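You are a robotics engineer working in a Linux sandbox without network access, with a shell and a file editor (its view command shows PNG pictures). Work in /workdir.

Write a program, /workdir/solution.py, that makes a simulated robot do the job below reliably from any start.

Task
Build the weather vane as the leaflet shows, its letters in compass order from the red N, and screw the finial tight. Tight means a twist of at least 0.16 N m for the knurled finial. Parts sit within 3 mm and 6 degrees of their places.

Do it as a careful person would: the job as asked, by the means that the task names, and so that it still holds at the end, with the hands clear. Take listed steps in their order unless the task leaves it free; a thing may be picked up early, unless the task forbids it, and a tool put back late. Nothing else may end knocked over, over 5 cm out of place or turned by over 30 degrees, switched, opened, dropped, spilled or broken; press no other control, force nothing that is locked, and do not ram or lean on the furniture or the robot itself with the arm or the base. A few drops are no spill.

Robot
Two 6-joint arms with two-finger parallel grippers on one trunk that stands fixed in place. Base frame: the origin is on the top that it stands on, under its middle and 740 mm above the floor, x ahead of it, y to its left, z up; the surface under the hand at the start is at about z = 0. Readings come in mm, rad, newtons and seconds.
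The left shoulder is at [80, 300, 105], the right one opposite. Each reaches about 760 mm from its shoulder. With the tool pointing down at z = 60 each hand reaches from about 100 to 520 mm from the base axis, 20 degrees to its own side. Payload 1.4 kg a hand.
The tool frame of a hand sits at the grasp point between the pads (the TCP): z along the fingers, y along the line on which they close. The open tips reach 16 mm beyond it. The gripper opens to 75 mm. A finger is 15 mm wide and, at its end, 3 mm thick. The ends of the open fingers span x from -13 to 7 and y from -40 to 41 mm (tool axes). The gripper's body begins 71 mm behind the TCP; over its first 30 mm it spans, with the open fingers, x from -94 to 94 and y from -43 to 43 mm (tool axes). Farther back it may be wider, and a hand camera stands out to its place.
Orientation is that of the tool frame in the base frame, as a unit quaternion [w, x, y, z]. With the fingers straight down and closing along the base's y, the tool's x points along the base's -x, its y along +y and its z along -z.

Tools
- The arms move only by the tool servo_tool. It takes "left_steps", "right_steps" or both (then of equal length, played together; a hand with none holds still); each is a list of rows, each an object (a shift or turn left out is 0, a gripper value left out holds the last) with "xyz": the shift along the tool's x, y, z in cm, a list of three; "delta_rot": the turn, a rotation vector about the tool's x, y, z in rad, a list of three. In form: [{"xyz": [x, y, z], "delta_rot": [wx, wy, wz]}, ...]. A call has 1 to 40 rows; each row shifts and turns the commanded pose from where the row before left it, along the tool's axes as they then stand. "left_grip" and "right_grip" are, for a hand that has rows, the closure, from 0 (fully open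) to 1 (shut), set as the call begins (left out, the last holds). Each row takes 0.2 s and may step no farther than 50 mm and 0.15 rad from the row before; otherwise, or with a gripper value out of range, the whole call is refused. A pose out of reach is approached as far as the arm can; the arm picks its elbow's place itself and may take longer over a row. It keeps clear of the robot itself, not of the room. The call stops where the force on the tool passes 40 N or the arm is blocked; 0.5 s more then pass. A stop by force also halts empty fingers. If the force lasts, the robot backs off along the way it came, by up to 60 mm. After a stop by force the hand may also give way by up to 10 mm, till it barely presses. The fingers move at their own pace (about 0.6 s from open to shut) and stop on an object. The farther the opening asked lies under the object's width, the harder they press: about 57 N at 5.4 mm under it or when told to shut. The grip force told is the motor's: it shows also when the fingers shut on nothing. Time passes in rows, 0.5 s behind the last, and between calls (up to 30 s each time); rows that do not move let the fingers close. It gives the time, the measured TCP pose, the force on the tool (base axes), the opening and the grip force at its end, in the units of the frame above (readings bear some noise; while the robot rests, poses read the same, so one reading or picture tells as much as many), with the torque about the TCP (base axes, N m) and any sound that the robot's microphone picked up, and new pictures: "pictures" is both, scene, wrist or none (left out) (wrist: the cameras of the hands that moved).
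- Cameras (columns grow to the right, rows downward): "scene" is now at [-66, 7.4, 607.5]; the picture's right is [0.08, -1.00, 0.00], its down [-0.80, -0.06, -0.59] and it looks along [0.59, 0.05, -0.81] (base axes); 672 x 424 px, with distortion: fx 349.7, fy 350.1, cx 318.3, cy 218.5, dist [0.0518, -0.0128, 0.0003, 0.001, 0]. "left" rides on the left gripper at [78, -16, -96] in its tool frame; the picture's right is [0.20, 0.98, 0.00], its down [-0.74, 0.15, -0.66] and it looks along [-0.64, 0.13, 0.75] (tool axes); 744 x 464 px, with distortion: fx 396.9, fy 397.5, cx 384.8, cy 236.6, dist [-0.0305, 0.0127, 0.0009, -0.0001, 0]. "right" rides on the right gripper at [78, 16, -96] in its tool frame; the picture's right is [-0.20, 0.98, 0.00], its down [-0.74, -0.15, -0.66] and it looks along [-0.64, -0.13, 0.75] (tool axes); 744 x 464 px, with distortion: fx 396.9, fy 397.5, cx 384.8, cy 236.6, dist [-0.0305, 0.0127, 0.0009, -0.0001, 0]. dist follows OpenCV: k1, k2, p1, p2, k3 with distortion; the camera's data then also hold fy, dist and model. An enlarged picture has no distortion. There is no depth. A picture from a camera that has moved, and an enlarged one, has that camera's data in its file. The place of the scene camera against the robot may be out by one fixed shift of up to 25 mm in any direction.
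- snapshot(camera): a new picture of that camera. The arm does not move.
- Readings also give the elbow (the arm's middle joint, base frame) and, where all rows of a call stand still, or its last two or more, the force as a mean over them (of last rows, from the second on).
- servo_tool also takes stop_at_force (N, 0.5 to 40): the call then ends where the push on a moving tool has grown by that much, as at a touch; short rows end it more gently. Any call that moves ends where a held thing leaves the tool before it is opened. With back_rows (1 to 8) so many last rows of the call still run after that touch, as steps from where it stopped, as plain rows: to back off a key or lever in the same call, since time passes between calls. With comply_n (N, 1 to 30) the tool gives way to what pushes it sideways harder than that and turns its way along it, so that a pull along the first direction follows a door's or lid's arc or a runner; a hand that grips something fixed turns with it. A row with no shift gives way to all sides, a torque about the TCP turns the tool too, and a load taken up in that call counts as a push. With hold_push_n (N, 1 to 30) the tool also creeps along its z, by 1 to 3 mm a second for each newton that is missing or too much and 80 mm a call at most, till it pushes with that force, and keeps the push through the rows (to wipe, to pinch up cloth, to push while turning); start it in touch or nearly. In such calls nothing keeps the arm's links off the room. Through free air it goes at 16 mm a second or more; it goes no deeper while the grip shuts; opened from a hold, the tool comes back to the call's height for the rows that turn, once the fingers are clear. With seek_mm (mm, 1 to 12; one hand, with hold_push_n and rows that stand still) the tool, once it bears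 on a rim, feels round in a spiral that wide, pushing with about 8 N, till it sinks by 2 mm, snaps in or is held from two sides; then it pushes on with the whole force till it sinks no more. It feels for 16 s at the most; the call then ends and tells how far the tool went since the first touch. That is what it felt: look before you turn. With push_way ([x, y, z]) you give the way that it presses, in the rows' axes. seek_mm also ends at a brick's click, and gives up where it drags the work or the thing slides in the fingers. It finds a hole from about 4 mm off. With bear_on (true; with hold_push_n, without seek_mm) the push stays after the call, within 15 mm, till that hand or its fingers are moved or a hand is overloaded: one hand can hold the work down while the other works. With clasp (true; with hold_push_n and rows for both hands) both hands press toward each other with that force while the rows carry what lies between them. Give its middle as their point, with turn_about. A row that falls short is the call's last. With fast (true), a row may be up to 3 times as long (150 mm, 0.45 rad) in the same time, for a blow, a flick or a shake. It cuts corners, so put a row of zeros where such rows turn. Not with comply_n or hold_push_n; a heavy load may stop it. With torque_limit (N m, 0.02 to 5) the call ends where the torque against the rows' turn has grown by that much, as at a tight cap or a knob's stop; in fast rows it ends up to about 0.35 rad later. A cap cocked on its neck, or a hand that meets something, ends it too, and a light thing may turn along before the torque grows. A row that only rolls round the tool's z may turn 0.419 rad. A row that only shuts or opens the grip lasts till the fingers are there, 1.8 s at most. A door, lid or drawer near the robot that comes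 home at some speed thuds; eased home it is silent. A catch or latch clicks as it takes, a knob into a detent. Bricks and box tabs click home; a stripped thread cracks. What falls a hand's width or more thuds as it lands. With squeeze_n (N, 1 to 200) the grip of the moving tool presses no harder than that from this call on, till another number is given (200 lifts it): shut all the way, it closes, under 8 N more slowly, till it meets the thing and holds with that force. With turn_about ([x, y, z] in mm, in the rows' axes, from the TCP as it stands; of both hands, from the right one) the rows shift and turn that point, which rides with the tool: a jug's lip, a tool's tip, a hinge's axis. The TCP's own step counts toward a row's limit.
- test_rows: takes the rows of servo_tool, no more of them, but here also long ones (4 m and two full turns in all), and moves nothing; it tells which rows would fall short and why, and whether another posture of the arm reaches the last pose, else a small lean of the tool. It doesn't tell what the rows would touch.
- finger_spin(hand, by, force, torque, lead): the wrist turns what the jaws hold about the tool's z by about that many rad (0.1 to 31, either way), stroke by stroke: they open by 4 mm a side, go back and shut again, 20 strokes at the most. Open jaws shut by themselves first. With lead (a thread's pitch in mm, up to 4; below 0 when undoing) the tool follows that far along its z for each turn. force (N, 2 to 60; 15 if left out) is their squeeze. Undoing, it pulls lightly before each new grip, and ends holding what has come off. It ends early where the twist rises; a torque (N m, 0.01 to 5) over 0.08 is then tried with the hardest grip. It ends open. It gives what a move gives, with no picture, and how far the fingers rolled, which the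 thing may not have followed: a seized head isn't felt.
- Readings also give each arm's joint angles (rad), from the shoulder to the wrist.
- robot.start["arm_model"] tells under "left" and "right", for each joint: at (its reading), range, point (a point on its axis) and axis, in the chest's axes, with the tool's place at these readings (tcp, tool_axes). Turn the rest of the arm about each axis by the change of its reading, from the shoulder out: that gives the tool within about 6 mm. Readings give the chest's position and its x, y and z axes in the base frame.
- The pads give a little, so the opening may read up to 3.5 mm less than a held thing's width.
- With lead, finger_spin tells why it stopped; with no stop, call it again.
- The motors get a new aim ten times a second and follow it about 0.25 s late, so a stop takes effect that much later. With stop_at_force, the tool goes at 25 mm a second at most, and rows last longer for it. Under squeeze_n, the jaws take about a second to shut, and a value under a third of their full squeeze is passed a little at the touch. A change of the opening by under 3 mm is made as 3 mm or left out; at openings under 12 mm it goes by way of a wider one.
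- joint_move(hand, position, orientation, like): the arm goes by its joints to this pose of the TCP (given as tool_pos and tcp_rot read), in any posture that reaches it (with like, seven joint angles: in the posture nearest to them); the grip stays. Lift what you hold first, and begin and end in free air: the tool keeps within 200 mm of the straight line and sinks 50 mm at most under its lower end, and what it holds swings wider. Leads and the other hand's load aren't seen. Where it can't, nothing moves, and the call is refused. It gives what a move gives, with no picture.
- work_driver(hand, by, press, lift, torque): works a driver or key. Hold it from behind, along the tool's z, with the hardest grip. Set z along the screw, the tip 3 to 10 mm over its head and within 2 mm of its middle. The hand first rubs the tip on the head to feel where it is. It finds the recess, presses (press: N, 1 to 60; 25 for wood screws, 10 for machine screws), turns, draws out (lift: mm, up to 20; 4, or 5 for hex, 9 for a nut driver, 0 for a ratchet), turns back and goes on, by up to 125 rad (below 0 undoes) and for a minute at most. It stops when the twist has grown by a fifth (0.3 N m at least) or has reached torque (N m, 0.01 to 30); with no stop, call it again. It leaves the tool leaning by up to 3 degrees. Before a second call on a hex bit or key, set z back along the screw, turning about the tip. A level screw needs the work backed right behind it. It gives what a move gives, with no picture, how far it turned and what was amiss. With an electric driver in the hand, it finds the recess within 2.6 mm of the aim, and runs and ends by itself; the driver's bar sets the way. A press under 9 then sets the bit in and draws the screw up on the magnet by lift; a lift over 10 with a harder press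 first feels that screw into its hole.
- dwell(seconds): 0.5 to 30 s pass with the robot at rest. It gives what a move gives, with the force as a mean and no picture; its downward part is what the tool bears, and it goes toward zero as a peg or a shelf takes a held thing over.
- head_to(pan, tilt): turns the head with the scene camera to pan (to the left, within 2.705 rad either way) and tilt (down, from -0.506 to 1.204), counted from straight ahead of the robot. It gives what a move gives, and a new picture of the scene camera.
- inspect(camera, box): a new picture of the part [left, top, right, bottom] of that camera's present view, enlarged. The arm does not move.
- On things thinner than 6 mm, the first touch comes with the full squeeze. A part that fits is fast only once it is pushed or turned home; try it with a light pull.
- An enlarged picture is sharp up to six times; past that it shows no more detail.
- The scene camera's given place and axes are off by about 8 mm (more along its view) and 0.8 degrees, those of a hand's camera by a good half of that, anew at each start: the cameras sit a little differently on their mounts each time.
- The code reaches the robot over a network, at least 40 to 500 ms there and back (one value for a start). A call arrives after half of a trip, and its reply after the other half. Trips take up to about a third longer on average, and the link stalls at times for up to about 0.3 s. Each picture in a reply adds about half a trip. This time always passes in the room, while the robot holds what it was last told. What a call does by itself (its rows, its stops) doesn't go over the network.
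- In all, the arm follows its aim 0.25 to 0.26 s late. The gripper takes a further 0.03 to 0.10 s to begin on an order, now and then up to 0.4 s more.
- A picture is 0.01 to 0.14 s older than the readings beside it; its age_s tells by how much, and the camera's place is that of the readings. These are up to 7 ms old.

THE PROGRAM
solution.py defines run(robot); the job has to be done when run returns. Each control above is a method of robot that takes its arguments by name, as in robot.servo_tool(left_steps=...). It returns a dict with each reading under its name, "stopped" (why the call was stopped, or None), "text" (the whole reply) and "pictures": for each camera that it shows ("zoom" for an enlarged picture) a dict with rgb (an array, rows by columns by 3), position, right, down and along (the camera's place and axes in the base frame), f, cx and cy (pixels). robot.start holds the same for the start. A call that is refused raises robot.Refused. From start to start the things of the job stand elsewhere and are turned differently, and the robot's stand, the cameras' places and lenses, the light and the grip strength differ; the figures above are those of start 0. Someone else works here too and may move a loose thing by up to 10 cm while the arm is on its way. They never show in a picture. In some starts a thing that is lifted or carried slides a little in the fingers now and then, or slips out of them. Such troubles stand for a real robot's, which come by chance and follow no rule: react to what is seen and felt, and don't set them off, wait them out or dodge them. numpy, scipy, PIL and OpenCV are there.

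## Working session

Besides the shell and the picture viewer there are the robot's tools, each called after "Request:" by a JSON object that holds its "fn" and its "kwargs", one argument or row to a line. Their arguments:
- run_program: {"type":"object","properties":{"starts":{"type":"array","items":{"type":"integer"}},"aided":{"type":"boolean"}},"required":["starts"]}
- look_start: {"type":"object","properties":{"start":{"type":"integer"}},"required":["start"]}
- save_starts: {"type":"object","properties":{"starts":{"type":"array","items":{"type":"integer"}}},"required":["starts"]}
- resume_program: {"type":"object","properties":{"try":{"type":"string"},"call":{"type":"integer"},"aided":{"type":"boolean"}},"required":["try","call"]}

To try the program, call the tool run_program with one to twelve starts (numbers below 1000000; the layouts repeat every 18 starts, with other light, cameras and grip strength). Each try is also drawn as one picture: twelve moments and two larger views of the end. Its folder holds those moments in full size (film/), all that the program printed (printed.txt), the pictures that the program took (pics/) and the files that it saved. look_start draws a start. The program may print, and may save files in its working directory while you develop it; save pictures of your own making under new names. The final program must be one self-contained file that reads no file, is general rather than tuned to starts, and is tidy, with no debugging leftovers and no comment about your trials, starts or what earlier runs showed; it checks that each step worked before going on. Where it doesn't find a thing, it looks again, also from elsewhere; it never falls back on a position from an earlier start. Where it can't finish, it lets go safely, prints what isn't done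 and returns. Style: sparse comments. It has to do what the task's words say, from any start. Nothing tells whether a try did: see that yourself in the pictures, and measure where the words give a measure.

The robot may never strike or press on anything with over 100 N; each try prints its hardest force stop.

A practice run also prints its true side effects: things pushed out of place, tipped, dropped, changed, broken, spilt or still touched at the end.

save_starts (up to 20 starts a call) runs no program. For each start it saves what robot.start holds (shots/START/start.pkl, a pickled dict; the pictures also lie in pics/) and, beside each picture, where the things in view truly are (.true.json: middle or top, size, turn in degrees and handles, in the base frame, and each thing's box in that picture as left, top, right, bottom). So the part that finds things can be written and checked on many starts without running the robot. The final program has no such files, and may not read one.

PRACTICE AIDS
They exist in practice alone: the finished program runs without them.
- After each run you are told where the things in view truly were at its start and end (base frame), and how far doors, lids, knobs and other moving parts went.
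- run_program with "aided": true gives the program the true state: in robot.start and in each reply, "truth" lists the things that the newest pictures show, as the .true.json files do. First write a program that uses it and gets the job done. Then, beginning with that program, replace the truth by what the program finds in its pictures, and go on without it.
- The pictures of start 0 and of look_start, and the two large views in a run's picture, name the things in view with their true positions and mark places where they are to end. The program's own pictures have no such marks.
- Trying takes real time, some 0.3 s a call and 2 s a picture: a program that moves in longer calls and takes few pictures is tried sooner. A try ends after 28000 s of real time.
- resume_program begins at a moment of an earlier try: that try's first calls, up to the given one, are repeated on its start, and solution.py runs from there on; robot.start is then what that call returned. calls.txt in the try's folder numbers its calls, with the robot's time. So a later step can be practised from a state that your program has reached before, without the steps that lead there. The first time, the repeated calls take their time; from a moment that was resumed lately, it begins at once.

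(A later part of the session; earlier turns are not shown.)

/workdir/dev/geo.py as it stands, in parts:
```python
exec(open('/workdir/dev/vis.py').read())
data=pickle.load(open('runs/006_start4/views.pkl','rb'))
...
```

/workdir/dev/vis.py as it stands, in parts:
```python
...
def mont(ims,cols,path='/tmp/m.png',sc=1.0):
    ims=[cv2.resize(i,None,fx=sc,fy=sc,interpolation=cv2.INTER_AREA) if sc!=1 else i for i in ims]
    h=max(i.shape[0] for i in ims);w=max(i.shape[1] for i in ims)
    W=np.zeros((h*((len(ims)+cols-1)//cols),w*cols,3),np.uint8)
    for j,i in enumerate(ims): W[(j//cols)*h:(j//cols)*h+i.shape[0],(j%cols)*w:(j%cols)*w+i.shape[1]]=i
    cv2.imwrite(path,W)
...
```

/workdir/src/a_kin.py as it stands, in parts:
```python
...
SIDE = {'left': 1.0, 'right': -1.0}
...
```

```bash
cd /workdir; cat src/d_fit.py; cat dev/xlib.py dev/vis.py
```

```text
# ---------------------------------------------------------------- fitting solids to pictures

class Frame:
    """A pose relative to a parent. With sigma (mm, then degrees; own axes) a fit may move it."""

    def __init__(self, T, parent=None, sigma=None, solid=None):
        self.T, self.parent, self.solid = T, parent, solid
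        self.expect(T, sigma)

    def expect(self, T, sigma):
        self.mean = T
        self.sigma = None if sigma is None else np.r_[sigma[:3], np.radians(sigma[3:])]

    def chain(self):
        return [self] + (self.parent.chain() if self.parent else [])

    def world(self):
        return self.parent.world() @ self.T if self.parent else self.T

    def offset(self):
        d = inv(self.mean) @ self.T
        return np.r_[d[:3, 3], rotvec(d[:3, :3])]


class View:
    """An undistorted picture, the frame of its camera, and the things that may block its sight."""

    def __init__(self, rgb, f, centre, frame, blockers=()):
        self.rgb, self.f, self.centre, self.frame = rgb, f, np.asarray(centre, float), frame
        self.blockers = list(blockers)
        self.size = vec(rgb.shape[1], rgb.shape[0])
        self.smooth = cv2.GaussianBlur(rgb.astype(np.float32), (0, 0), 0.8)
        fine = np.linalg.norm(np.diff(self.smooth[::4], axis=1), axis=2)
        self.floor = max(1.2, 2.5 * float(np.median(fine)))
        self.maps = {}

    def pixels(self, C):
        return C[..., :2] / np.maximum(C[..., 2:], 1.0) * self.f + self.centre

    def project(self, P):
        return self.pixels(apply(inv(self.frame.world()), P))

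    def ray(self, u):
        T = self.frame.world()
        return T[:3, 3], T[:3, :3] @ unit(np.r_[(np.asarray(u) - self.centre) / self.f, 1.0])

    def on_level(self, u, z):
        o, d = self.ray(u)
        return o + d * (z - o[2]) / d[2]

    def inside(self, u, border=3):
        return ((u >= border) & (u < self.size - border)).all(-1)

    def edge_maps(self, scale):
        """Edge strength in eight directions, shrunk by scale and spread by a pixel."""
        if scale not in self.maps:
            small = cv2.resize(self.smooth, None, fx=1 / scale, fy=1 / scale, interpolation=cv2.INTER_AREA)
            gx, gy = cv2.Sobel(small, cv2.CV_32F, 1, 0) / 8, cv2.Sobel(small, cv2.CV_32F, 0, 1) / 8
            xx, xy, yy = (gx * gx).sum(2), (gx * gy).sum(2), (gy * gy).sum(2)
            g = np.sqrt(xx + yy)
            angle = 0.5 * np.arctan2(2 * xy, xx - yy)
            ridge = np.clip(g / (cv2.GaussianBlur(g, (0, 0), 2.0) + 0.5 * self.floor) - 0.7, 0, 1)
            strength = ridge * g / (g + 1.5 * self.floor)
            maps = [cv2.GaussianBlur(cv2.dilate(strength * np.cos(angle - k * math.pi / 8) ** 8, np.ones((2, 2))),
                                     (0, 0), 0.7) for k in range(8)]
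            self.maps[scale] = np.stack(maps).astype(np.float32)
        return self.maps[scale]


class Outline:
    """The edge points of one body that one view can see."""

    def __init__(self, view, body, others=(), most=500, self_hiding=True):
        solid, W, cam = body.solid, body.world(), view.frame.world()
        M = inv(cam) @ W
        eye = inv(M)[:3, 3]
        i, rim = solid.edges_from(eye)
        C = apply(M, solid.P[i])
        u = view.pixels(C)
        t = view.pixels(C + solid.tangent[i] @ M[:3, :3].T * 0.1) - u
        span = np.linalg.norm(t, axis=1) * np.maximum(C[:, 2], 1.0) / view.f * 10
        k = np.nonzero(view.inside(u) & (C[:, 2] > 20) & (span > 0.3))[0]
        share = max(1.0, len(k) / most)
        k = k[(np.arange(int(len(k) / share)) * share).astype(int)]
        self.whole = float((solid.length[i[k]] * span[k]).sum()) * share
        if self_hiding and len(k):
            k = k[~solid.hides(eye, solid.P[i[k]], solid.owner[i[k]])]
        for other, grow in [(b, 0.2) for b in others if b is not body] + view.blockers:
            if len(k) and other is not body:
                O = inv(other.world())
                k = k[~other.solid.hides(apply(O, cam[:3, 3]), apply(O @ W, solid.P[i[k]]), grow=grow)]
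        self.view, self.body = view, body
        self.P, self.u, self.rim = solid.P[i[k]], u[k], rim[k]
        t = t[k] / np.linalg.norm(t[k], axis=1)[:, None]
        self.normal = np.c_[-t[:, 1], t[:, 0]]
        self.mm = C[k, 2] / view.f
        self.weight = solid.length[i[k]] * span[k] * share * np.where(self.rim, 1.0, 0.5)
        self.shift = np.zeros(2)

    def scores(self, scale, reach):
        """How well the outline lies on edges, for every shift of up to reach cells either way."""
        maps = self.view.edge_maps(scale)
        _, h, w = maps.shape
        k = np.round(np.arctan2(self.normal[:, 1], self.normal[:, 0]) / (math.pi / 8)).astype(int) % 8
        c = np.round((self.u + 0.5) / scale).astype(int)
        d = np.arange(-reach, reach + 1)
        x, y = np.clip(c[:, :1] + d, 0, w - 1), np.clip(c[:, 1:] + d, 0, h - 1)
        found = maps.ravel()[((k * h)[:, None] + y)[:, :, None] * w + x[:, None, :]]
        return np.tensordot(self.weight.astype(np.float32), found, 1)

    def match(self, reach_mm):
        """Finds for each point the likeliest edge along its normal."""
        view, n = self.view, self.normal
        if not len(n):
            self.target, self.found = np.zeros(0), np.zeros(0)
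            return
        reach = max(2.0, reach_mm / float(np.median(self.mm)))
        s = np.arange(-math.ceil(reach) - 2, math.ceil(reach) + 3, dtype=np.float32)
        t = np.c_[n[:, 1], -n[:, 0]]
        line = (self.u + self.shift)[:, None] + n[:, None] * s[:, None]

        def colours(side):
            grid = (line + t[:, None] * side).astype(np.float32)
            return cv2.remap(view.smooth, grid[..., 0], grid[..., 1], cv2.INTER_LINEAR, borderMode=cv2.BORDER_REPLICATE)

        a, b, c = colours(-1.5), colours(0.0), colours(1.5)
        mean = (a + b + c) / 3
        g = np.linalg.norm(mean[:, 2:] - mean[:, :-2], axis=2) / 2
        across = np.linalg.norm(a - c, axis=2)[:, 2:-2] / 3
        lo, mid, hi = g[:, :-2], g[:, 1:-1], g[:, 2:]
        peak = (mid >= lo) & (mid > hi) & (mid > view.floor) & (across < 0.55 * mid + 0.3 * view.floor)
        worth = peak * mid / (mid + 4 * view.floor) * np.exp(-(s[2:-2] / reach) ** 2)
        r, j = np.arange(len(n)), worth.argmax(1)
        lo, mid, hi = lo[r, j], mid[r, j], hi[r, j]
        fine = np.clip(0.5 * (lo - hi) / np.minimum(lo - 2 * mid + hi, -1e-6), -0.5, 0.5)
        self.target = ((self.u + self.shift) * n).sum(1) + s[2:-2][j] + fine
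        self.found = peak[r, j] * mid / (mid + 1.5 * view.floor)

    def misses(self):
        """Distances (mm) from the matched edges, with the points and their gradients in the world."""
        cam = self.view.frame.world()
        X = apply(self.body.world(), self.P)
        C = apply(inv(cam), X)
        r = ((self.view.pixels(C) * self.normal).sum(1) - self.target) * self.mm
        g = np.c_[self.normal, -(self.normal * C[:, :2]).sum(1) / C[:, 2]]
        return r, X, g @ cam[:3, :3].T

    def support(self):
        """The share of the outline that lies on an edge."""
        if not len(self.P):
            return 0.0
        r = self.misses()[0]
        good = (self.found > 0) * np.exp(-(r / (0.3 + 0.9 * self.mm)) ** 4)
        return float((good * self.weight).sum() / self.weight.sum())


class Fit:
    """Moves the free frames till the edges of the bodies lie on the edges in the views."""

    def __init__(self, views, bodies, search=0.0, reaches=(2.5, 1.8, 1.2, 0.8, 0.6), most=500, pairs=None):
        self.bodies = bodies
        self.pairs = pairs or [(v, b) for v in views for b in bodies]
        frames = [f for v, b in self.pairs for f in v.frame.chain() + b.chain() if f.sigma is not None]
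        self.frames = list(dict.fromkeys(frames))
        for k, reach in enumerate(reaches):
            self.outlines = [Outline(v, b, bodies, most) for v, b in self.pairs]
            if k == 0 and search:
                self.find_shifts(search)
            for o in self.outlines:
                o.match(reach)
            if k == 0 and search:
                self.step(None)
            for _ in range(3):
                self.step(reach)

    def find_shifts(self, search):
        """Bodies that can only move together against a camera are looked for together."""
        groups = {}
        for o in self.outlines:
            if len(o.P) > 5:
                apart = set(o.view.frame.chain()) ^ set(o.body.chain())
                loose = frozenset(f for f in apart if f.sigma is not None and f.sigma[:3].max() > 1.5)
                if loose:
                    groups.setdefault((o.view, loose), []).append(o)
        for group in groups.values():
            mm = float(np.median(np.concatenate([o.mm for o in group])))
            scale = int(np.clip(round(max(0.55, search / 25) / mm), 1, 6))
            reach = max(2, int(search / mm / scale))
            d = np.arange(-reach, reach + 1)
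            total = sum(o.scores(scale, reach) for o in group) * (1 - 0.12 * (d ** 2 + d[:, None] ** 2) / reach ** 2)
            y, x = np.unravel_index(total.argmax(), total.shape)
            for o in group:
                o.shift = vec(d[x], d[y]) * scale

    def step(self, reach):
        n = 6 * len(self.frames)
        H, b = np.zeros((n, n)), np.zeros(n)
        worlds = [f.world() for f in self.frames]
        for o in self.outlines:
            if not len(o.P):
                continue
            r, X, g = o.misses()
            w = o.weight * o.found / 12.0 / (0.1 ** 2 + (0.35 * o.mm) ** 2)
            if reach:
                w = w / (1 + (r / (0.25 * reach + 0.4 * o.mm)) ** 2) ** 2
            J = np.zeros((len(r), n))
            for k, (f, W) in enumerate(zip(self.frames, worlds)):
                sign = (f in o.body.chain()) - (f in o.view.frame.chain())
                if sign:
                    J[:, 6 * k:6 * k + 3] = sign * g @ W[:3, :3]
                    J[:, 6 * k + 3:6 * k + 6] = sign * np.cross(X - W[:3, 3], g) @ W[:3, :3]
            H += J.T @ (J * w[:, None])
            b += J.T @ (w * r)
        for k, f in enumerate(self.frames):
            A = np.kron(np.eye(2), f.mean[:3, :3].T @ f.T[:3, :3]) / f.sigma[:, None]
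            H[6 * k:6 * k + 6, 6 * k:6 * k + 6] += A.T @ A
            b[6 * k:6 * k + 6] += A.T @ (f.offset() / f.sigma)
        self.H = H
        if n:
            d = -np.linalg.solve(H, b)
            for k, f in enumerate(self.frames):
                f.T = f.T @ pose(d[6 * k:6 * k + 3], rot(d[6 * k + 3:6 * k + 6]))

    def support(self, body=None, view=None):
        chosen = [o for o in self.outlines if body in (None, o.body) and view in (None, o.view)]
        total = sum(o.weight.sum() for o in chosen)
        return sum(o.support() * o.weight.sum() for o in chosen) / total if total else 0.0

    def seen(self, body=None, view=None):
        """Length (mm) of outline in sight."""
        return sum(o.weight.sum() for o in self.outlines if body in (None, o.body) and view in (None, o.view))

    def doubt(self, body, point, against=None):
        """Covariance of where a point of a body lies, in the world or against another frame."""
        X = apply(body.world(), point)
        J = np.zeros((3, len(self.H)))
        for k, f in enumerate(self.frames):
            sign = (f in body.chain()) - (against is not None and f in against.chain())
            W = f.world()
            J[:, 6 * k:6 * k + 3] = sign * W[:3, :3]
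            J[:, 6 * k + 3:6 * k + 6] = sign * np.cross(W[:3, :3].T, X - W[:3, 3]).T
        return J @ np.linalg.solve(self.H, J.T)
import pickle, time
VERB=0
def qR(q): return Rot.from_quat([q[1],q[2],q[3],q[0]]).as_matrix()
D=math.radians
class X:
    def __init__(s,robot):
        s.robot=robot; s.r=robot.start; s.cmd={h:s.T(h) for h in SIDE}; s.log=[]
    def T(s,h): return pose(s.r[h+'_tool_pos'],qR(s.r[h+'_tcp_rot']))
    def rows(s,path):
        out=[]
        for A,B in zip(path,path[1:]):
            d=inv(A)@B
            out.append({'xyz':[float(v) for v in d[:3,3]/10],'delta_rot':[float(v) for v in rotvec(d[:3,:3])]})
        return out
    def jpath(s,h,A,B):
        qa,qb=ik(h,A),ik(h,B)
        for n in range(1,200):
            P=[fk(h,qa+(qb-qa)*i/n) for i in range(n+1)]
            if all(norm((inv(a)@b)[:3,3])<45 and norm(rotvec((inv(a)@b)[:3,:3]))<0.14 for a,b in zip(P,P[1:])): return P
    def lpath(s,A,B,step=40):
        rv=rotvec(A[:3,:3].T@B[:3,:3]); n=int(max(1,np.ceil(norm(B[:3,3]-A[:3,3])/step),np.ceil(norm(rv)/0.13)))
        return [pose(A[:3,3]+(B[:3,3]-A[:3,3])*i/n,A[:3,:3]@rot(rv*i/n)) for i in range(n+1)]
    def show(s,h,B,tag=''):
        T=s.T(h)
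        print(tag,h,np.round(B[:3,3]),'err',np.round(T[:3,3]-B[:3,3],1),np.round(np.degrees(rotvec(T[:3,:3]@B[:3,:3].T)),1),'F',s.r[h+'_ft_force'],'w',s.r[h+'_gripper_width'],s.r['stopped'],s.r['time_s'],[l for l in s.r['text'].split('\n') if 'reach' in l or 'sound' in l or 'heard' in l])
    def go(s,h,B,joint=True,frm='cmd',step=40,**k):
        A=s.cmd[h] if frm=='cmd' else s.T(h)
        R=s.rows(s.jpath(h,A,B) if joint else s.lpath(A,B,step))
        while R:
            s.r=s.robot.servo_tool(**{h+'_steps':R[:40]},**k); R=R[40:]
        s.cmd[h]=B
        if VERB or s.r["stopped"]: s.show(h,B)
def cam_of(p):
    return pose(p['position'],np.array([p['right'],p['down'],p['along']]).T)
def zoom_at(x,cam,pic,P,half):
    c=apply(inv(cam_of(pic)),P); u=cv2.projectPoints(c[None],np.zeros(3),np.zeros(3),np.array([[pic['f'],0,pic['cx']],[0,pic['fy'],pic['cy']],[0,0,1]]),pic['dist'])[0].ravel()
    H,W=pic['rgb'].shape[:2]
    w=max(half/c[2]*pic['f'],H/12)*W/H; h=w*H/W
    u[0]=np.clip(u[0],w,W-w);u[1]=np.clip(u[1],h,H-h)
    return x.robot.inspect(camera=cam,box=[int(u[0]-w),int(u[1]-h),int(u[0]+w),int(u[1]+h)])
CAMT={h:pose([78,-16*SIDE[h],-96],np.array([unit([0.2*SIDE[h],0.98,0]),unit([-0.74,0.15*SIDE[h],-0.66]),unit([-0.64,0.13*SIDE[h],0.75])]).T) for h in SIDE}
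def look_pose(h,P,daz,lean,zt):
    P=np.array(P,float); b=P-base_of(h); az=math.atan2(b[1],b[0])+daz
    R=tool_rot(az,lean); C=CAMT[h]; d=R@C[:3,:3]@unit([0,-0.3,1]); c=R@C[:3,3]
    t=(P[2]-zt-c[2])/d[2]
    return pose(P-d*t-c,R)
def qread(r,h):
    a=r[h+'_joint angles']; s=SIDE[h]
    return vec(-s*a[0],a[1],a[3],a[4],-s*(a[5]-math.pi/2),-s*a[6])
import os; os.environ["OMP_NUM_THREADS"]="1"; os.environ["OPENBLAS_NUM_THREADS"]="1"
import sys,pickle,glob,time,json,os
for f in sorted(glob.glob('/workdir/src/*.py')):
    if os.environ.get('UPTO','z')>=os.path.basename(f)[0]: exec(compile(open(f).read(),f,'exec'))
exec(open('/workdir/dev/xlib.py').read())
np.set_printoptions(linewidth=200,suppress=True,precision=2)
def draw(view,bodies,sc=1.0,gam=0.8,fit=None):
    im=cv2.resize((255*(view.rgb[:,:,::-1]/255.)**gam).astype(np.uint8),None,fx=sc,fy=sc,interpolation=cv2.INTER_CUBIC)
    for b in bodies:
        o=Outline(view,b,bodies,3000); o.match(0.6)
        if not len(o.P): continue
        r=o.misses()[0]; good=(o.found>0)&(abs(r)<0.3+0.9*o.mm)
        for u,g in zip(o.u,good):
            cv2.circle(im,tuple(np.int32(((u+0.5)*sc-0.5)*8)),6,(0,200,0) if g else (255,0,255),-1,cv2.LINE_AA,3)
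    return im
def mont(ims,cols,path='/tmp/m.png',sc=1.0):
    ims=[cv2.resize(i,None,fx=sc,fy=sc,interpolation=cv2.INTER_AREA) if sc!=1 else i for i in ims]
    h=max(i.shape[0] for i in ims);w=max(i.shape[1] for i in ims)
    W=np.zeros((h*((len(ims)+cols-1)//cols),w*cols,3),np.uint8)
    for j,i in enumerate(ims): W[(j//cols)*h:(j//cols)*h+i.shape[0],(j%cols)*w:(j%cols)*w+i.shape[1]]=i
    cv2.imwrite(path,W)
def ortho(C):
    C=C.copy(); U,_,V=np.linalg.svd(C[:3,:3]); C[:3,:3]=U@V; return C
```

View /workdir/start0/pics/000_scene.png

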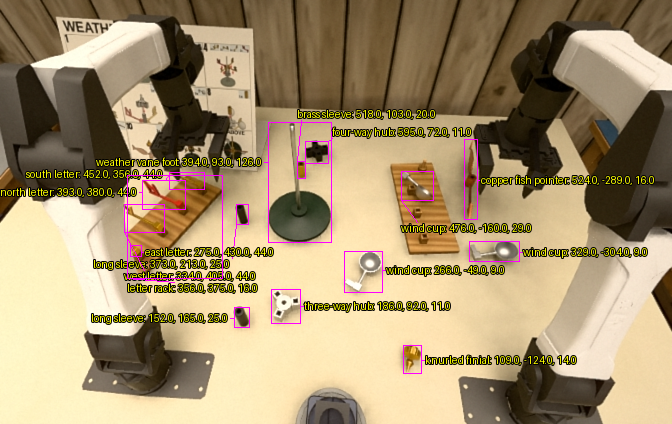

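```bash
cd /workdir; cat dev/e6.py; ls runs; ls shots/0 shots/0/* ; python -c "
import json
d=json.load(open('shots/0/pics/000_scene.true.json')) if __import__('os').path.exists('shots/0/pics/000_scene.true.json') else None
print(json.dumps(d)[:3000])
"; tail -40 runs/011_start17/printed.txt 2>/dev/null | cut -c1-300
```

```text
def run(robot):
    x=X(robot)
    a={}
    for h in SIDE:
        q0=ik(h,x.cmd[h]); q1=vec(q0[0],-0.35,1.7,1.25,0,0); q2=vec(1.55*SIDE[h],-0.35,1.7,1.25,0,0)
        P=[fk(h,q0+(q1-q0)*t) for t in np.linspace(0,1,12)]+[fk(h,q1+(q2-q1)*t) for t in np.linspace(0,1,14)[1:]]
        a[h+'_steps']=x.rows(P)
    r=robot.servo_tool(**a)
    full=robot.head_to(pan=0.0,tilt=0.95)
    tiles=[robot.inspect(camera='scene',box=[x0,y0,x0+232,y0+146])['pictures']['zoom'] for y0 in (0,139,278) for x0 in (0,220,440)]
    wr=[robot.snapshot(camera=h)['pictures'][h] for h in SIDE]
    pickle.dump((robot.start,r,full,tiles,wr),open('survey.pkl','wb'))
002_start0
003_start0
004_start0
005_start4
006_start4
007_start4
007_start6
008_start6
009_start6
010_start0
010_start1
010_start10
010_start11
010_start2
010_start3
010_start4
010_start5
010_start6
010_start7
010_start8
010_start9
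011_start12
011_start13
011_start14
011_start15
011_start16
011_start17
shots/0/start.pkl

shots/0:
pics
start.pkl

shots/0/pics:
000_left.json
000_left.png
000_left.true.json
000_right.json
000_right.png
000_right.true.json
000_scene.json
000_scene.png
000_scene.true.json
{"time_s": 0.0, "things": [{"name": "weather vane foot", "centre": [394.0, 93.0, 126.0], "size": [136.0, 136.0, 252.0], "yaw": 110.0, "tilt": 0, "foot_top_z": [0.0, 252.0], "box": [268, 122, 331, 242]}, {"name": "long sleeve", "centre": [373.0, 213.0, 25.0], "size": [18.0, 18.0, 50.0], "yaw": 117.0, "tilt": 0, "foot_top_z": [0.0, 50.0], "box": [236, 204, 248, 224]}, {"name": "four-way hub", "centre": [595.0, 72.0, 11.0], "size": [57.0, 57.0, 22.0], "yaw": 19.0, "tilt": 0, "foot_top_z": [0.0, 22.0], "box": [305, 141, 328, 163]}, {"name": "north letter", "centre": [393.0, 380.0, 44.0], "size": [91.0, 13.0, 63.0], "yaw": 67.0, "tilt": 2, "foot_top_z": [11.0, 77.0], "box": [142, 180, 185, 209]}, {"name": "east letter", "centre": [275.0, 430.0, 44.0], "size": [91.0, 13.0, 63.0], "yaw": 67.0, "tilt": 2, "foot_top_z": [11.0, 78.0], "box": [130, 245, 141, 256]}, {"name": "south letter", "centre": [452.0, 356.0, 44.0], "size": [91.0, 13.0, 63.0], "yaw": 67.0, "tilt": 2, "foot_top_z": [11.0, 77.0], "box": [169, 172, 204, 189]}, {"name": "west letter", "centre": [334.0, 405.0, 44.0], "size": [91.0, 13.0, 62.0], "yaw": 67.0, "tilt": 2, "foot_top_z": [11.0, 77.0], "box": [124, 204, 164, 232]}, {"name": "long sleeve", "centre": [152.0, 165.0, 25.0], "size": [18.0, 18.0, 50.0], "yaw": -125.0, "tilt": 0, "foot_top_z": [0.0, 50.0], "box": [234, 307, 249, 327]}, {"name": "three-way hub", "centre": [186.0, 92.0, 11.0], "size": [49.0, 56.0, 22.0], "yaw": -77.0, "tilt": 0, "foot_top_z": [0.0, 22.0], "box": [271, 289, 300,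 323]}, {"name": "wind cup", "centre": [329.0, -304.0, 9.0], "size": [84.0, 24.0, 46.0], "yaw": -79.0, "tilt": 90, "foot_top_z": [-11.0, 28.0], "box": [469, 241, 519, 261]}, {"name": "wind cup", "centre": [266.0, -49.0, 9.0], "size": [84.0, 24.0, 46.0], "yaw": -25.0, "tilt": 90, "foot_top_z": [-11.0, 28.0], "box": [344, 251, 382, 292]}, {"name": "wind cup", "centre": [476.0, -160.0, 29.0], "size": [84.0, 24.0, 46.0], "yaw": -133.0, "tilt": 50, "foot_top_z": [-3.0, 60.0], "box": [401, 171, 433, 200]}, {"name": "brass sleeve", "centre": [518.0, 103.0, 20.0], "size": [18.0, 18.0, 40.0], "yaw": -14.0, "tilt": 0, "foot_top_z": [0.0, 40.0], "box": [297, 161, 305, 178]}, {"name": "copper fish pointer", "centre": [524.0, -289.0, 16.0], "size": [230.0, 20.0, 36.0], "yaw": 171.0, "tilt": 3, "foot_top_z": [-8.0, 39.0], "box": [464, 139, 477, 219]}, {"name": "knurled finial", "centre": [109.0, -124.0, 14.0], "size": [28.0, 28.0, 42.0], "yaw": 162.0, "tilt": 90, "foot_top_z": [0.0, 28.0], "box": [403, 345, 421, 373]}, {"name": "letter rack", "centre": [356.0, 375.0, 16.0], "size": [100.0, 250.0, 32.0], "yaw": 67.0, "tilt": 0, "foot_top_z": [0.0, 32.0], "box": [127, 175, 222, 278]}]}
```

```bash
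cd /workdir; cat > dev/s1.py <<'EOF'
exec(open('/workdir/dev/vis.py').read())
for part in range(3):
    ims=[]
    for k in range(part*6,part*6+6):
        st,r,full,tiles,wr=pickle.load(open(f'survey/{k}.pkl','rb'))
        im=full['pictures']['scene']['rgb'][:,:,::-1].copy()
        cv2.putText(im,str(k),(5,25),0,0.9,(0,0,255),2)
        ims.append(im)
    mont(ims,2,f'/tmp/m{part}.png')
st,r,full,tiles,wr=pickle.load(open(f'survey/0.pkl','rb'))
print({k:v for k,v in full['pictures']['scene'].items() if k!='rgb'})
print(full['truth'][:2])
print(r['text'])
EOF
python dev/s1.py
```

```text
{'position': array([-66.8,   0.1, 606.4]), 'right': array([ 0., -1.,  0.]), 'down': array([-0.81, -0.  , -0.58]), 'along': array([ 0.58,  0.  , -0.81]), 'f': 349.7, 'cx': 318.3, 'cy': 218.5, 'fy': 350.1, 'dist': array([ 0.05, -0.01,  0.  ,  0.  ,  0.  ]), 'model': 'radial', 'age_s': 0.022}
[{'name': 'weather vane foot', 'centre': [394.0, 93.0, 126.0], 'size': [136.0, 136.0, 252.0], 'yaw': 110.0, 'tilt': 0, 'foot_top_z': [0.0, 252.0]}, {'name': 'long sleeve', 'centre': [373.0, 213.0, 25.0], 'size': [18.0, 18.0, 50.0], 'yaw': 117.0, 'tilt': 0, 'foot_top_z': [0.0, 50.0]}]
time_s: 5.5
left_tool_pos: [63.3, 539.4, 240.4]
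left_tcp_rot: [0.192, -0.671, 0.69, 0.193]
left_ft_force: [0.5, -0.1, 0.2]
left_wrist_torque: [0.0, 0.04, -0.02]
left_gripper_width: 74.9
left_grip_force: 0.1
left_joint angles: [-1.55, -0.358, 0.0, 1.691, 1.258, 1.576, -0.01]
left_elbow: [58.9, 227.0, 352.0]
right_tool_pos: [65.7, -537.8, 238.7]
right_tcp_rot: [0.188, 0.675, 0.688, -0.188]
right_ft_force: [0.4, 1.0, 1.3]
right_wrist_torque: [0.08, -0.01, 0.01]
right_gripper_width: 74.9
right_grip_force: 0.0
right_joint angles: [-1.541, -0.356, 0.0, 1.693, 1.265, 1.581, 0.007]
right_elbow: [58.0, -228.0, 351.9]
left joints allow a turn about the tool's z of: [2.269, -2.269]
right joints allow a turn about the tool's z of: [2.269, -2.269]
chest position: [0.1, 0.1, 104.9]
chest axes: [[1.0, 0.0, 0.0], [0.0, 1.0, 0.0], [0.0, 0.0, 1.0]]
head pan, tilt: [0.079, 0.939]
```

View /tmp/m0.png

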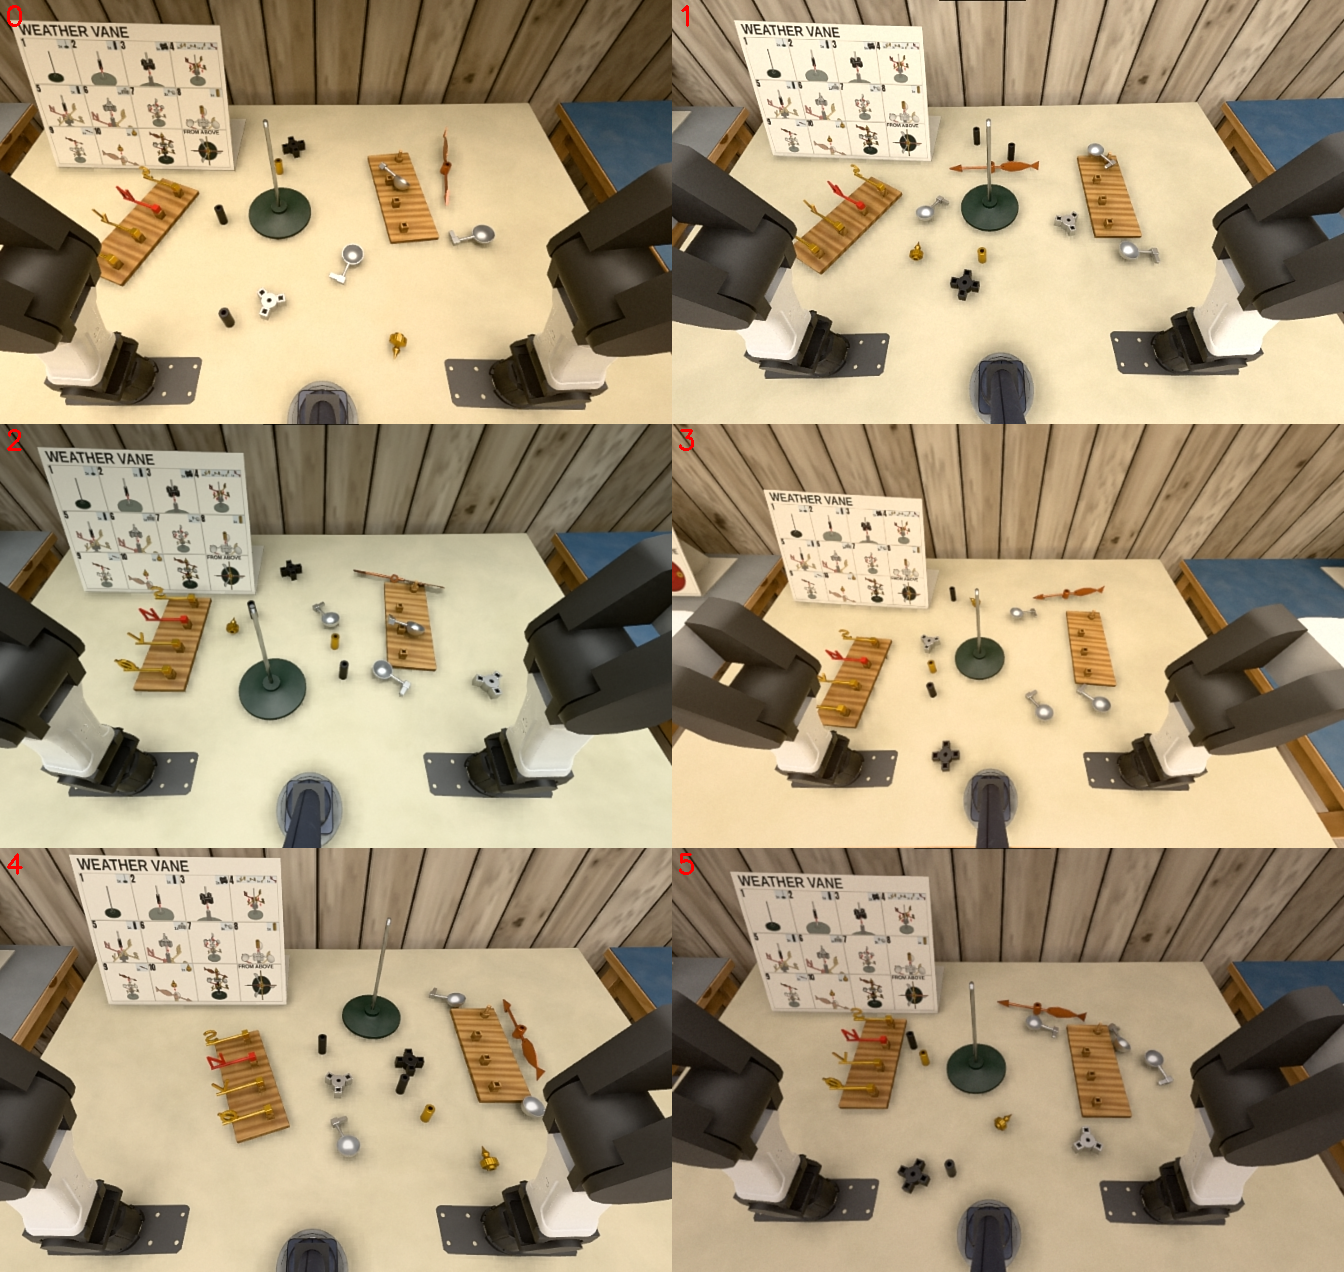

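View /tmp/m1.png

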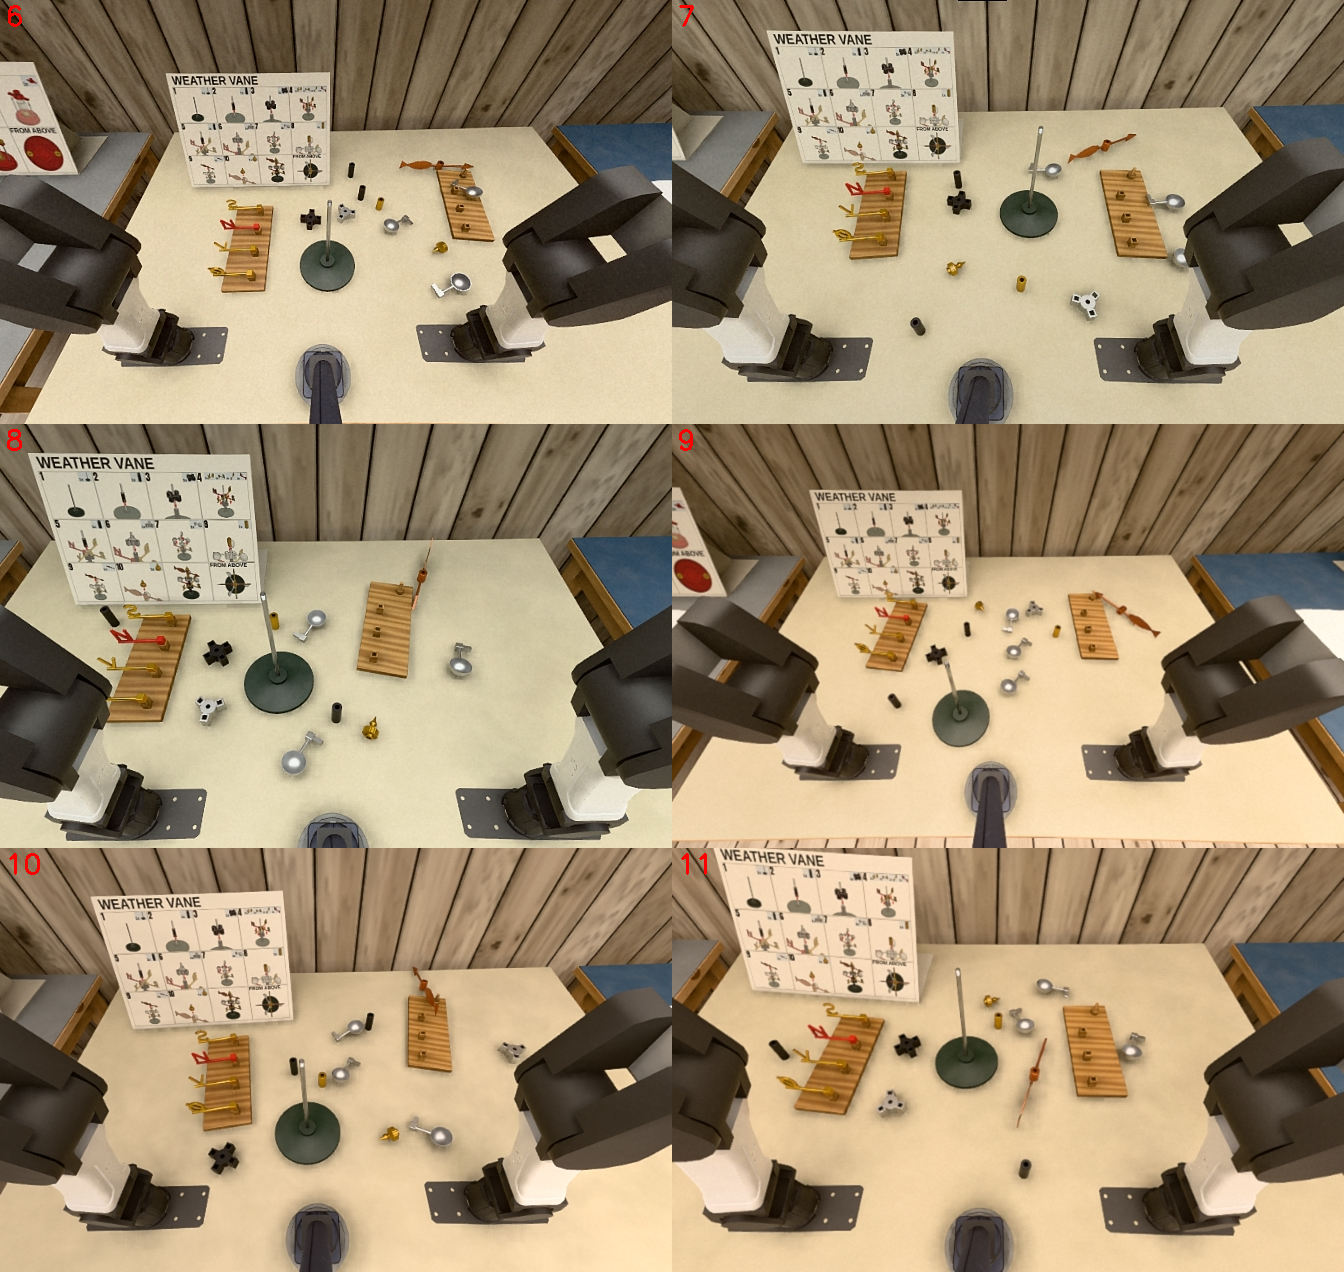

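View /tmp/m2.png

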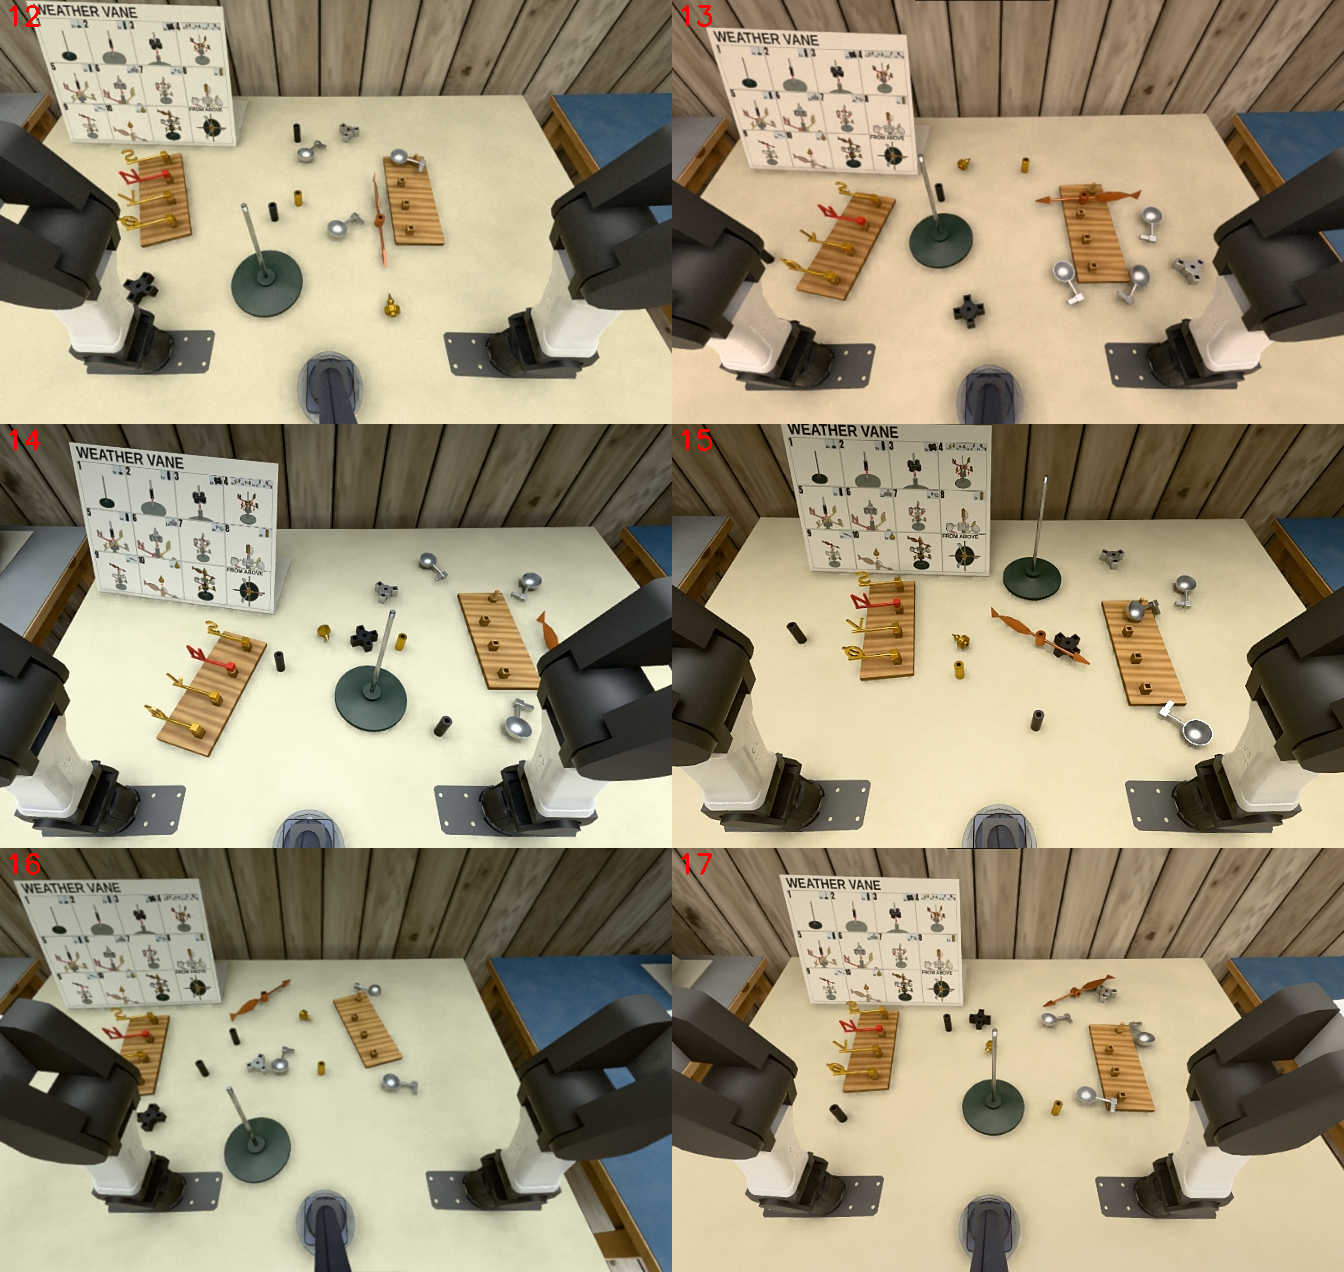

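```bash
cd /workdir; ls runs/005_start4 runs/005_start4/pics | head -50; cat dev/e2.py; cat dev/ov1.py
```

```text
runs/005_start4:
calls.txt
film
film.png
g0.pkl
g1.pkl
g2.pkl
g3.pkl
g4.pkl
g5.pkl
g6.pkl
pics
printed.txt
solution.py

runs/005_start4/pics:
000_left.json
000_left.png
000_right.json
000_right.png
000_scene.json
000_scene.png
003_scene.json
003_scene.png
006_zoom.json
006_zoom.png
008_zoom.json
008_zoom.png
011_zoom.json
011_zoom.png
013_zoom.json
013_zoom.png
016_zoom.json
016_zoom.png
018_zoom.json
018_zoom.png
021_zoom.json
021_zoom.png
def run(robot):
    x=X(robot)
    x.go('left',fk('left',vec(1.5,-0.3,1.6,1.3,0,0)))
    x.go('right',fk('right',vec(0,-0.3,1.6,1.3,0,0)))
    r=robot.head_to(pan=-0.2,tilt=0.95); pic=r['pictures']['scene']
    k=0
    for roll,g in ((-90,0),(0,0),(90,0),(90,1),(0,1),(-45,1),(45,0)):
        T=pose([270,-20,230],tool_rot(D(85),D(85),D(roll)))
        print(ik('right',T))
        x.go('right',T,right_grip=g)
        z=zoom_at(x,'scene',pic,apply(T,[-10,0,-90]),125)
        pickle.dump((x.r,z['pictures']['zoom']),open(f'g{k}.pkl','wb'));k+=1
import sys,pickle; sys.path.insert(0,'src')
from a_kin import *
exec(open('dev/xlib.py').read())
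out=[]
for k in (0,2,5,6):
    r,z=pickle.load(open(f'runs/005_start4/g{k}.pkl','rb'))
    T=pose(r['right_tool_pos'],qR(r['right_tcp_rot'])); C=inv(cam_of(z))@T; w=r['right_gripper_width']/2
    im=cv2.resize(z['rgb'][:,:,::-1],None,fx=1.5,fy=1.5,interpolation=cv2.INTER_CUBIC)
    im=(255*(im/255.)**0.6).astype(np.uint8)
    def pr(P):
        c=apply(C,P); return (c[:,:2]/c[:,2:]*z['f']+[z['cx'],z['cy']])*1.5
    def pl(P,col): cv2.polylines(im,[np.int32(pr(np.array(P,float)))],True,col,1,cv2.LINE_AA)
    for s in (1,-1):
        pl([(7,s*w,16),(-5,s*w,16),(-88,s*w,-62),(0,s*w,-62)],(0,0,255))
    pl([(-94,-43,-71),(-94,43,-71),(0,43,-71),(0,-43,-71)],(0,255,0))
    pl([(-44,0,-71),(-44,0,-166)],(255,0,0)); pl([(78,16,-96),(80,16,-96),(80,16,-98)],(0,255,255))
    out.append(im[:, :760])
cv2.imwrite('/tmp/m.png',np.vstack([np.hstack(out[:2]),np.hstack(out[2:])]))
```

```bash
cd /workdir; cat > dev/s2.py <<'EOF'
exec(open('/workdir/dev/vis.py').read())
ims=[]
for k in (0,3):
    st,r,full,tiles,wr=pickle.load(open(f'survey/{k}.pkl','rb'))
    for h in SIDE:
        ims.append((255*(st['pictures'][h]['rgb'][:,:,::-1]/255.)**0.6).astype(np.uint8))
mont(ims,2)
EOF
python dev/s2.py
```

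```text
(no output)
```

View /tmp/m.png

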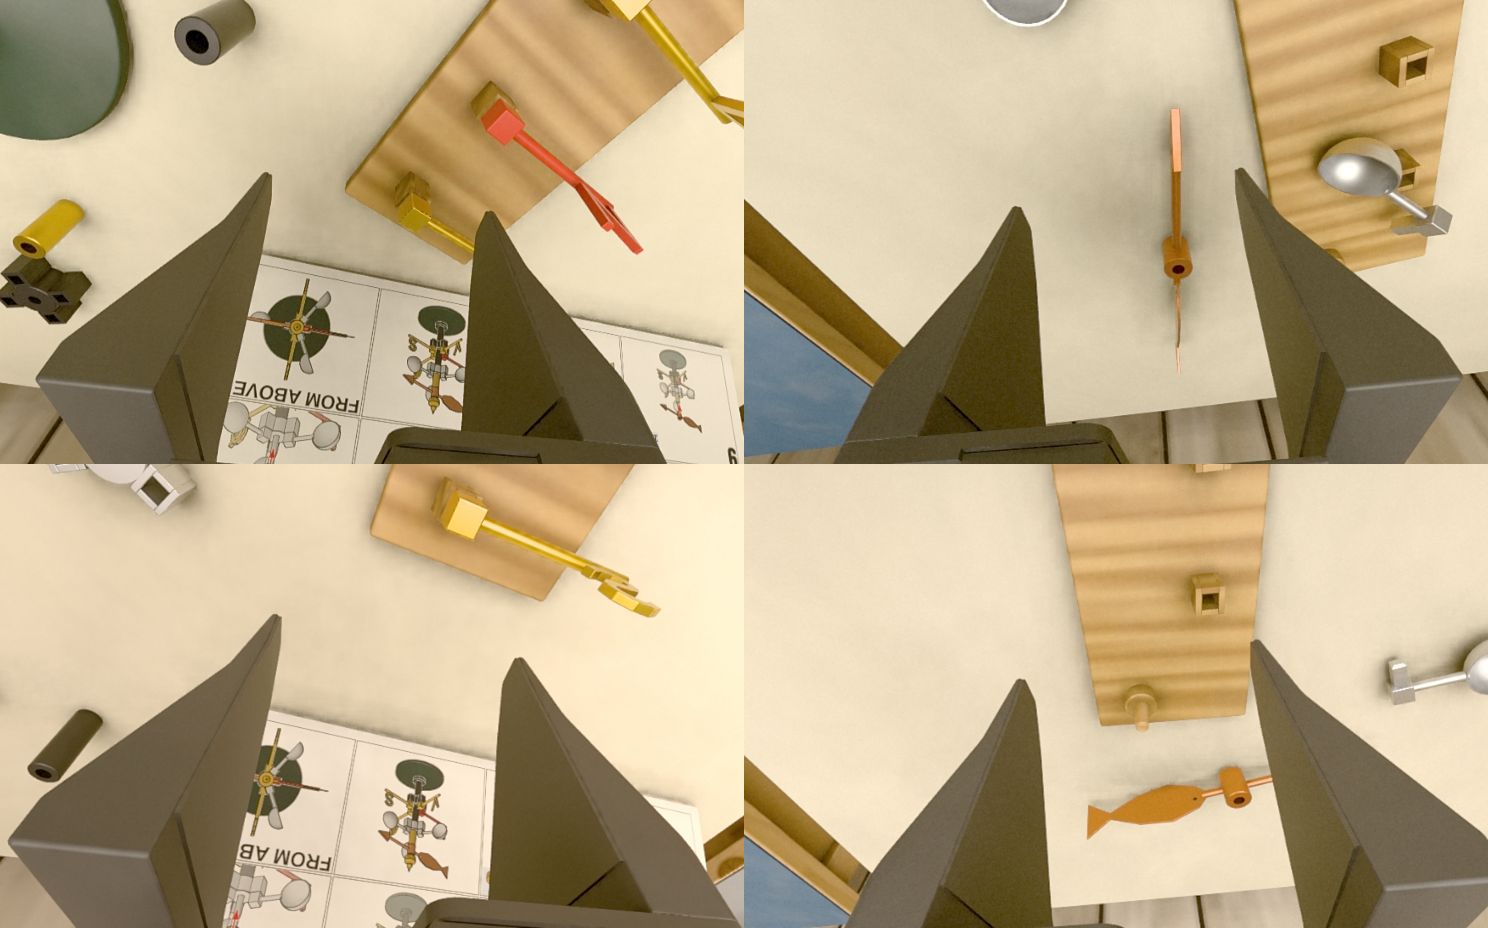

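```bash
cd /workdir; cat > dev/s3.py <<'EOF'
exec(open('/workdir/dev/vis.py').read())
ims=[]
for k in (0,1,2,3,4,6):
    r,z=pickle.load(open(f'runs/005_start4/g{k}.pkl','rb'))
    ims.append((255*(z['rgb'][:,:,::-1]/255.)**0.55).astype(np.uint8))
mont(ims,2)
EOF
python dev/s3.py
```

```text
(no output)
```

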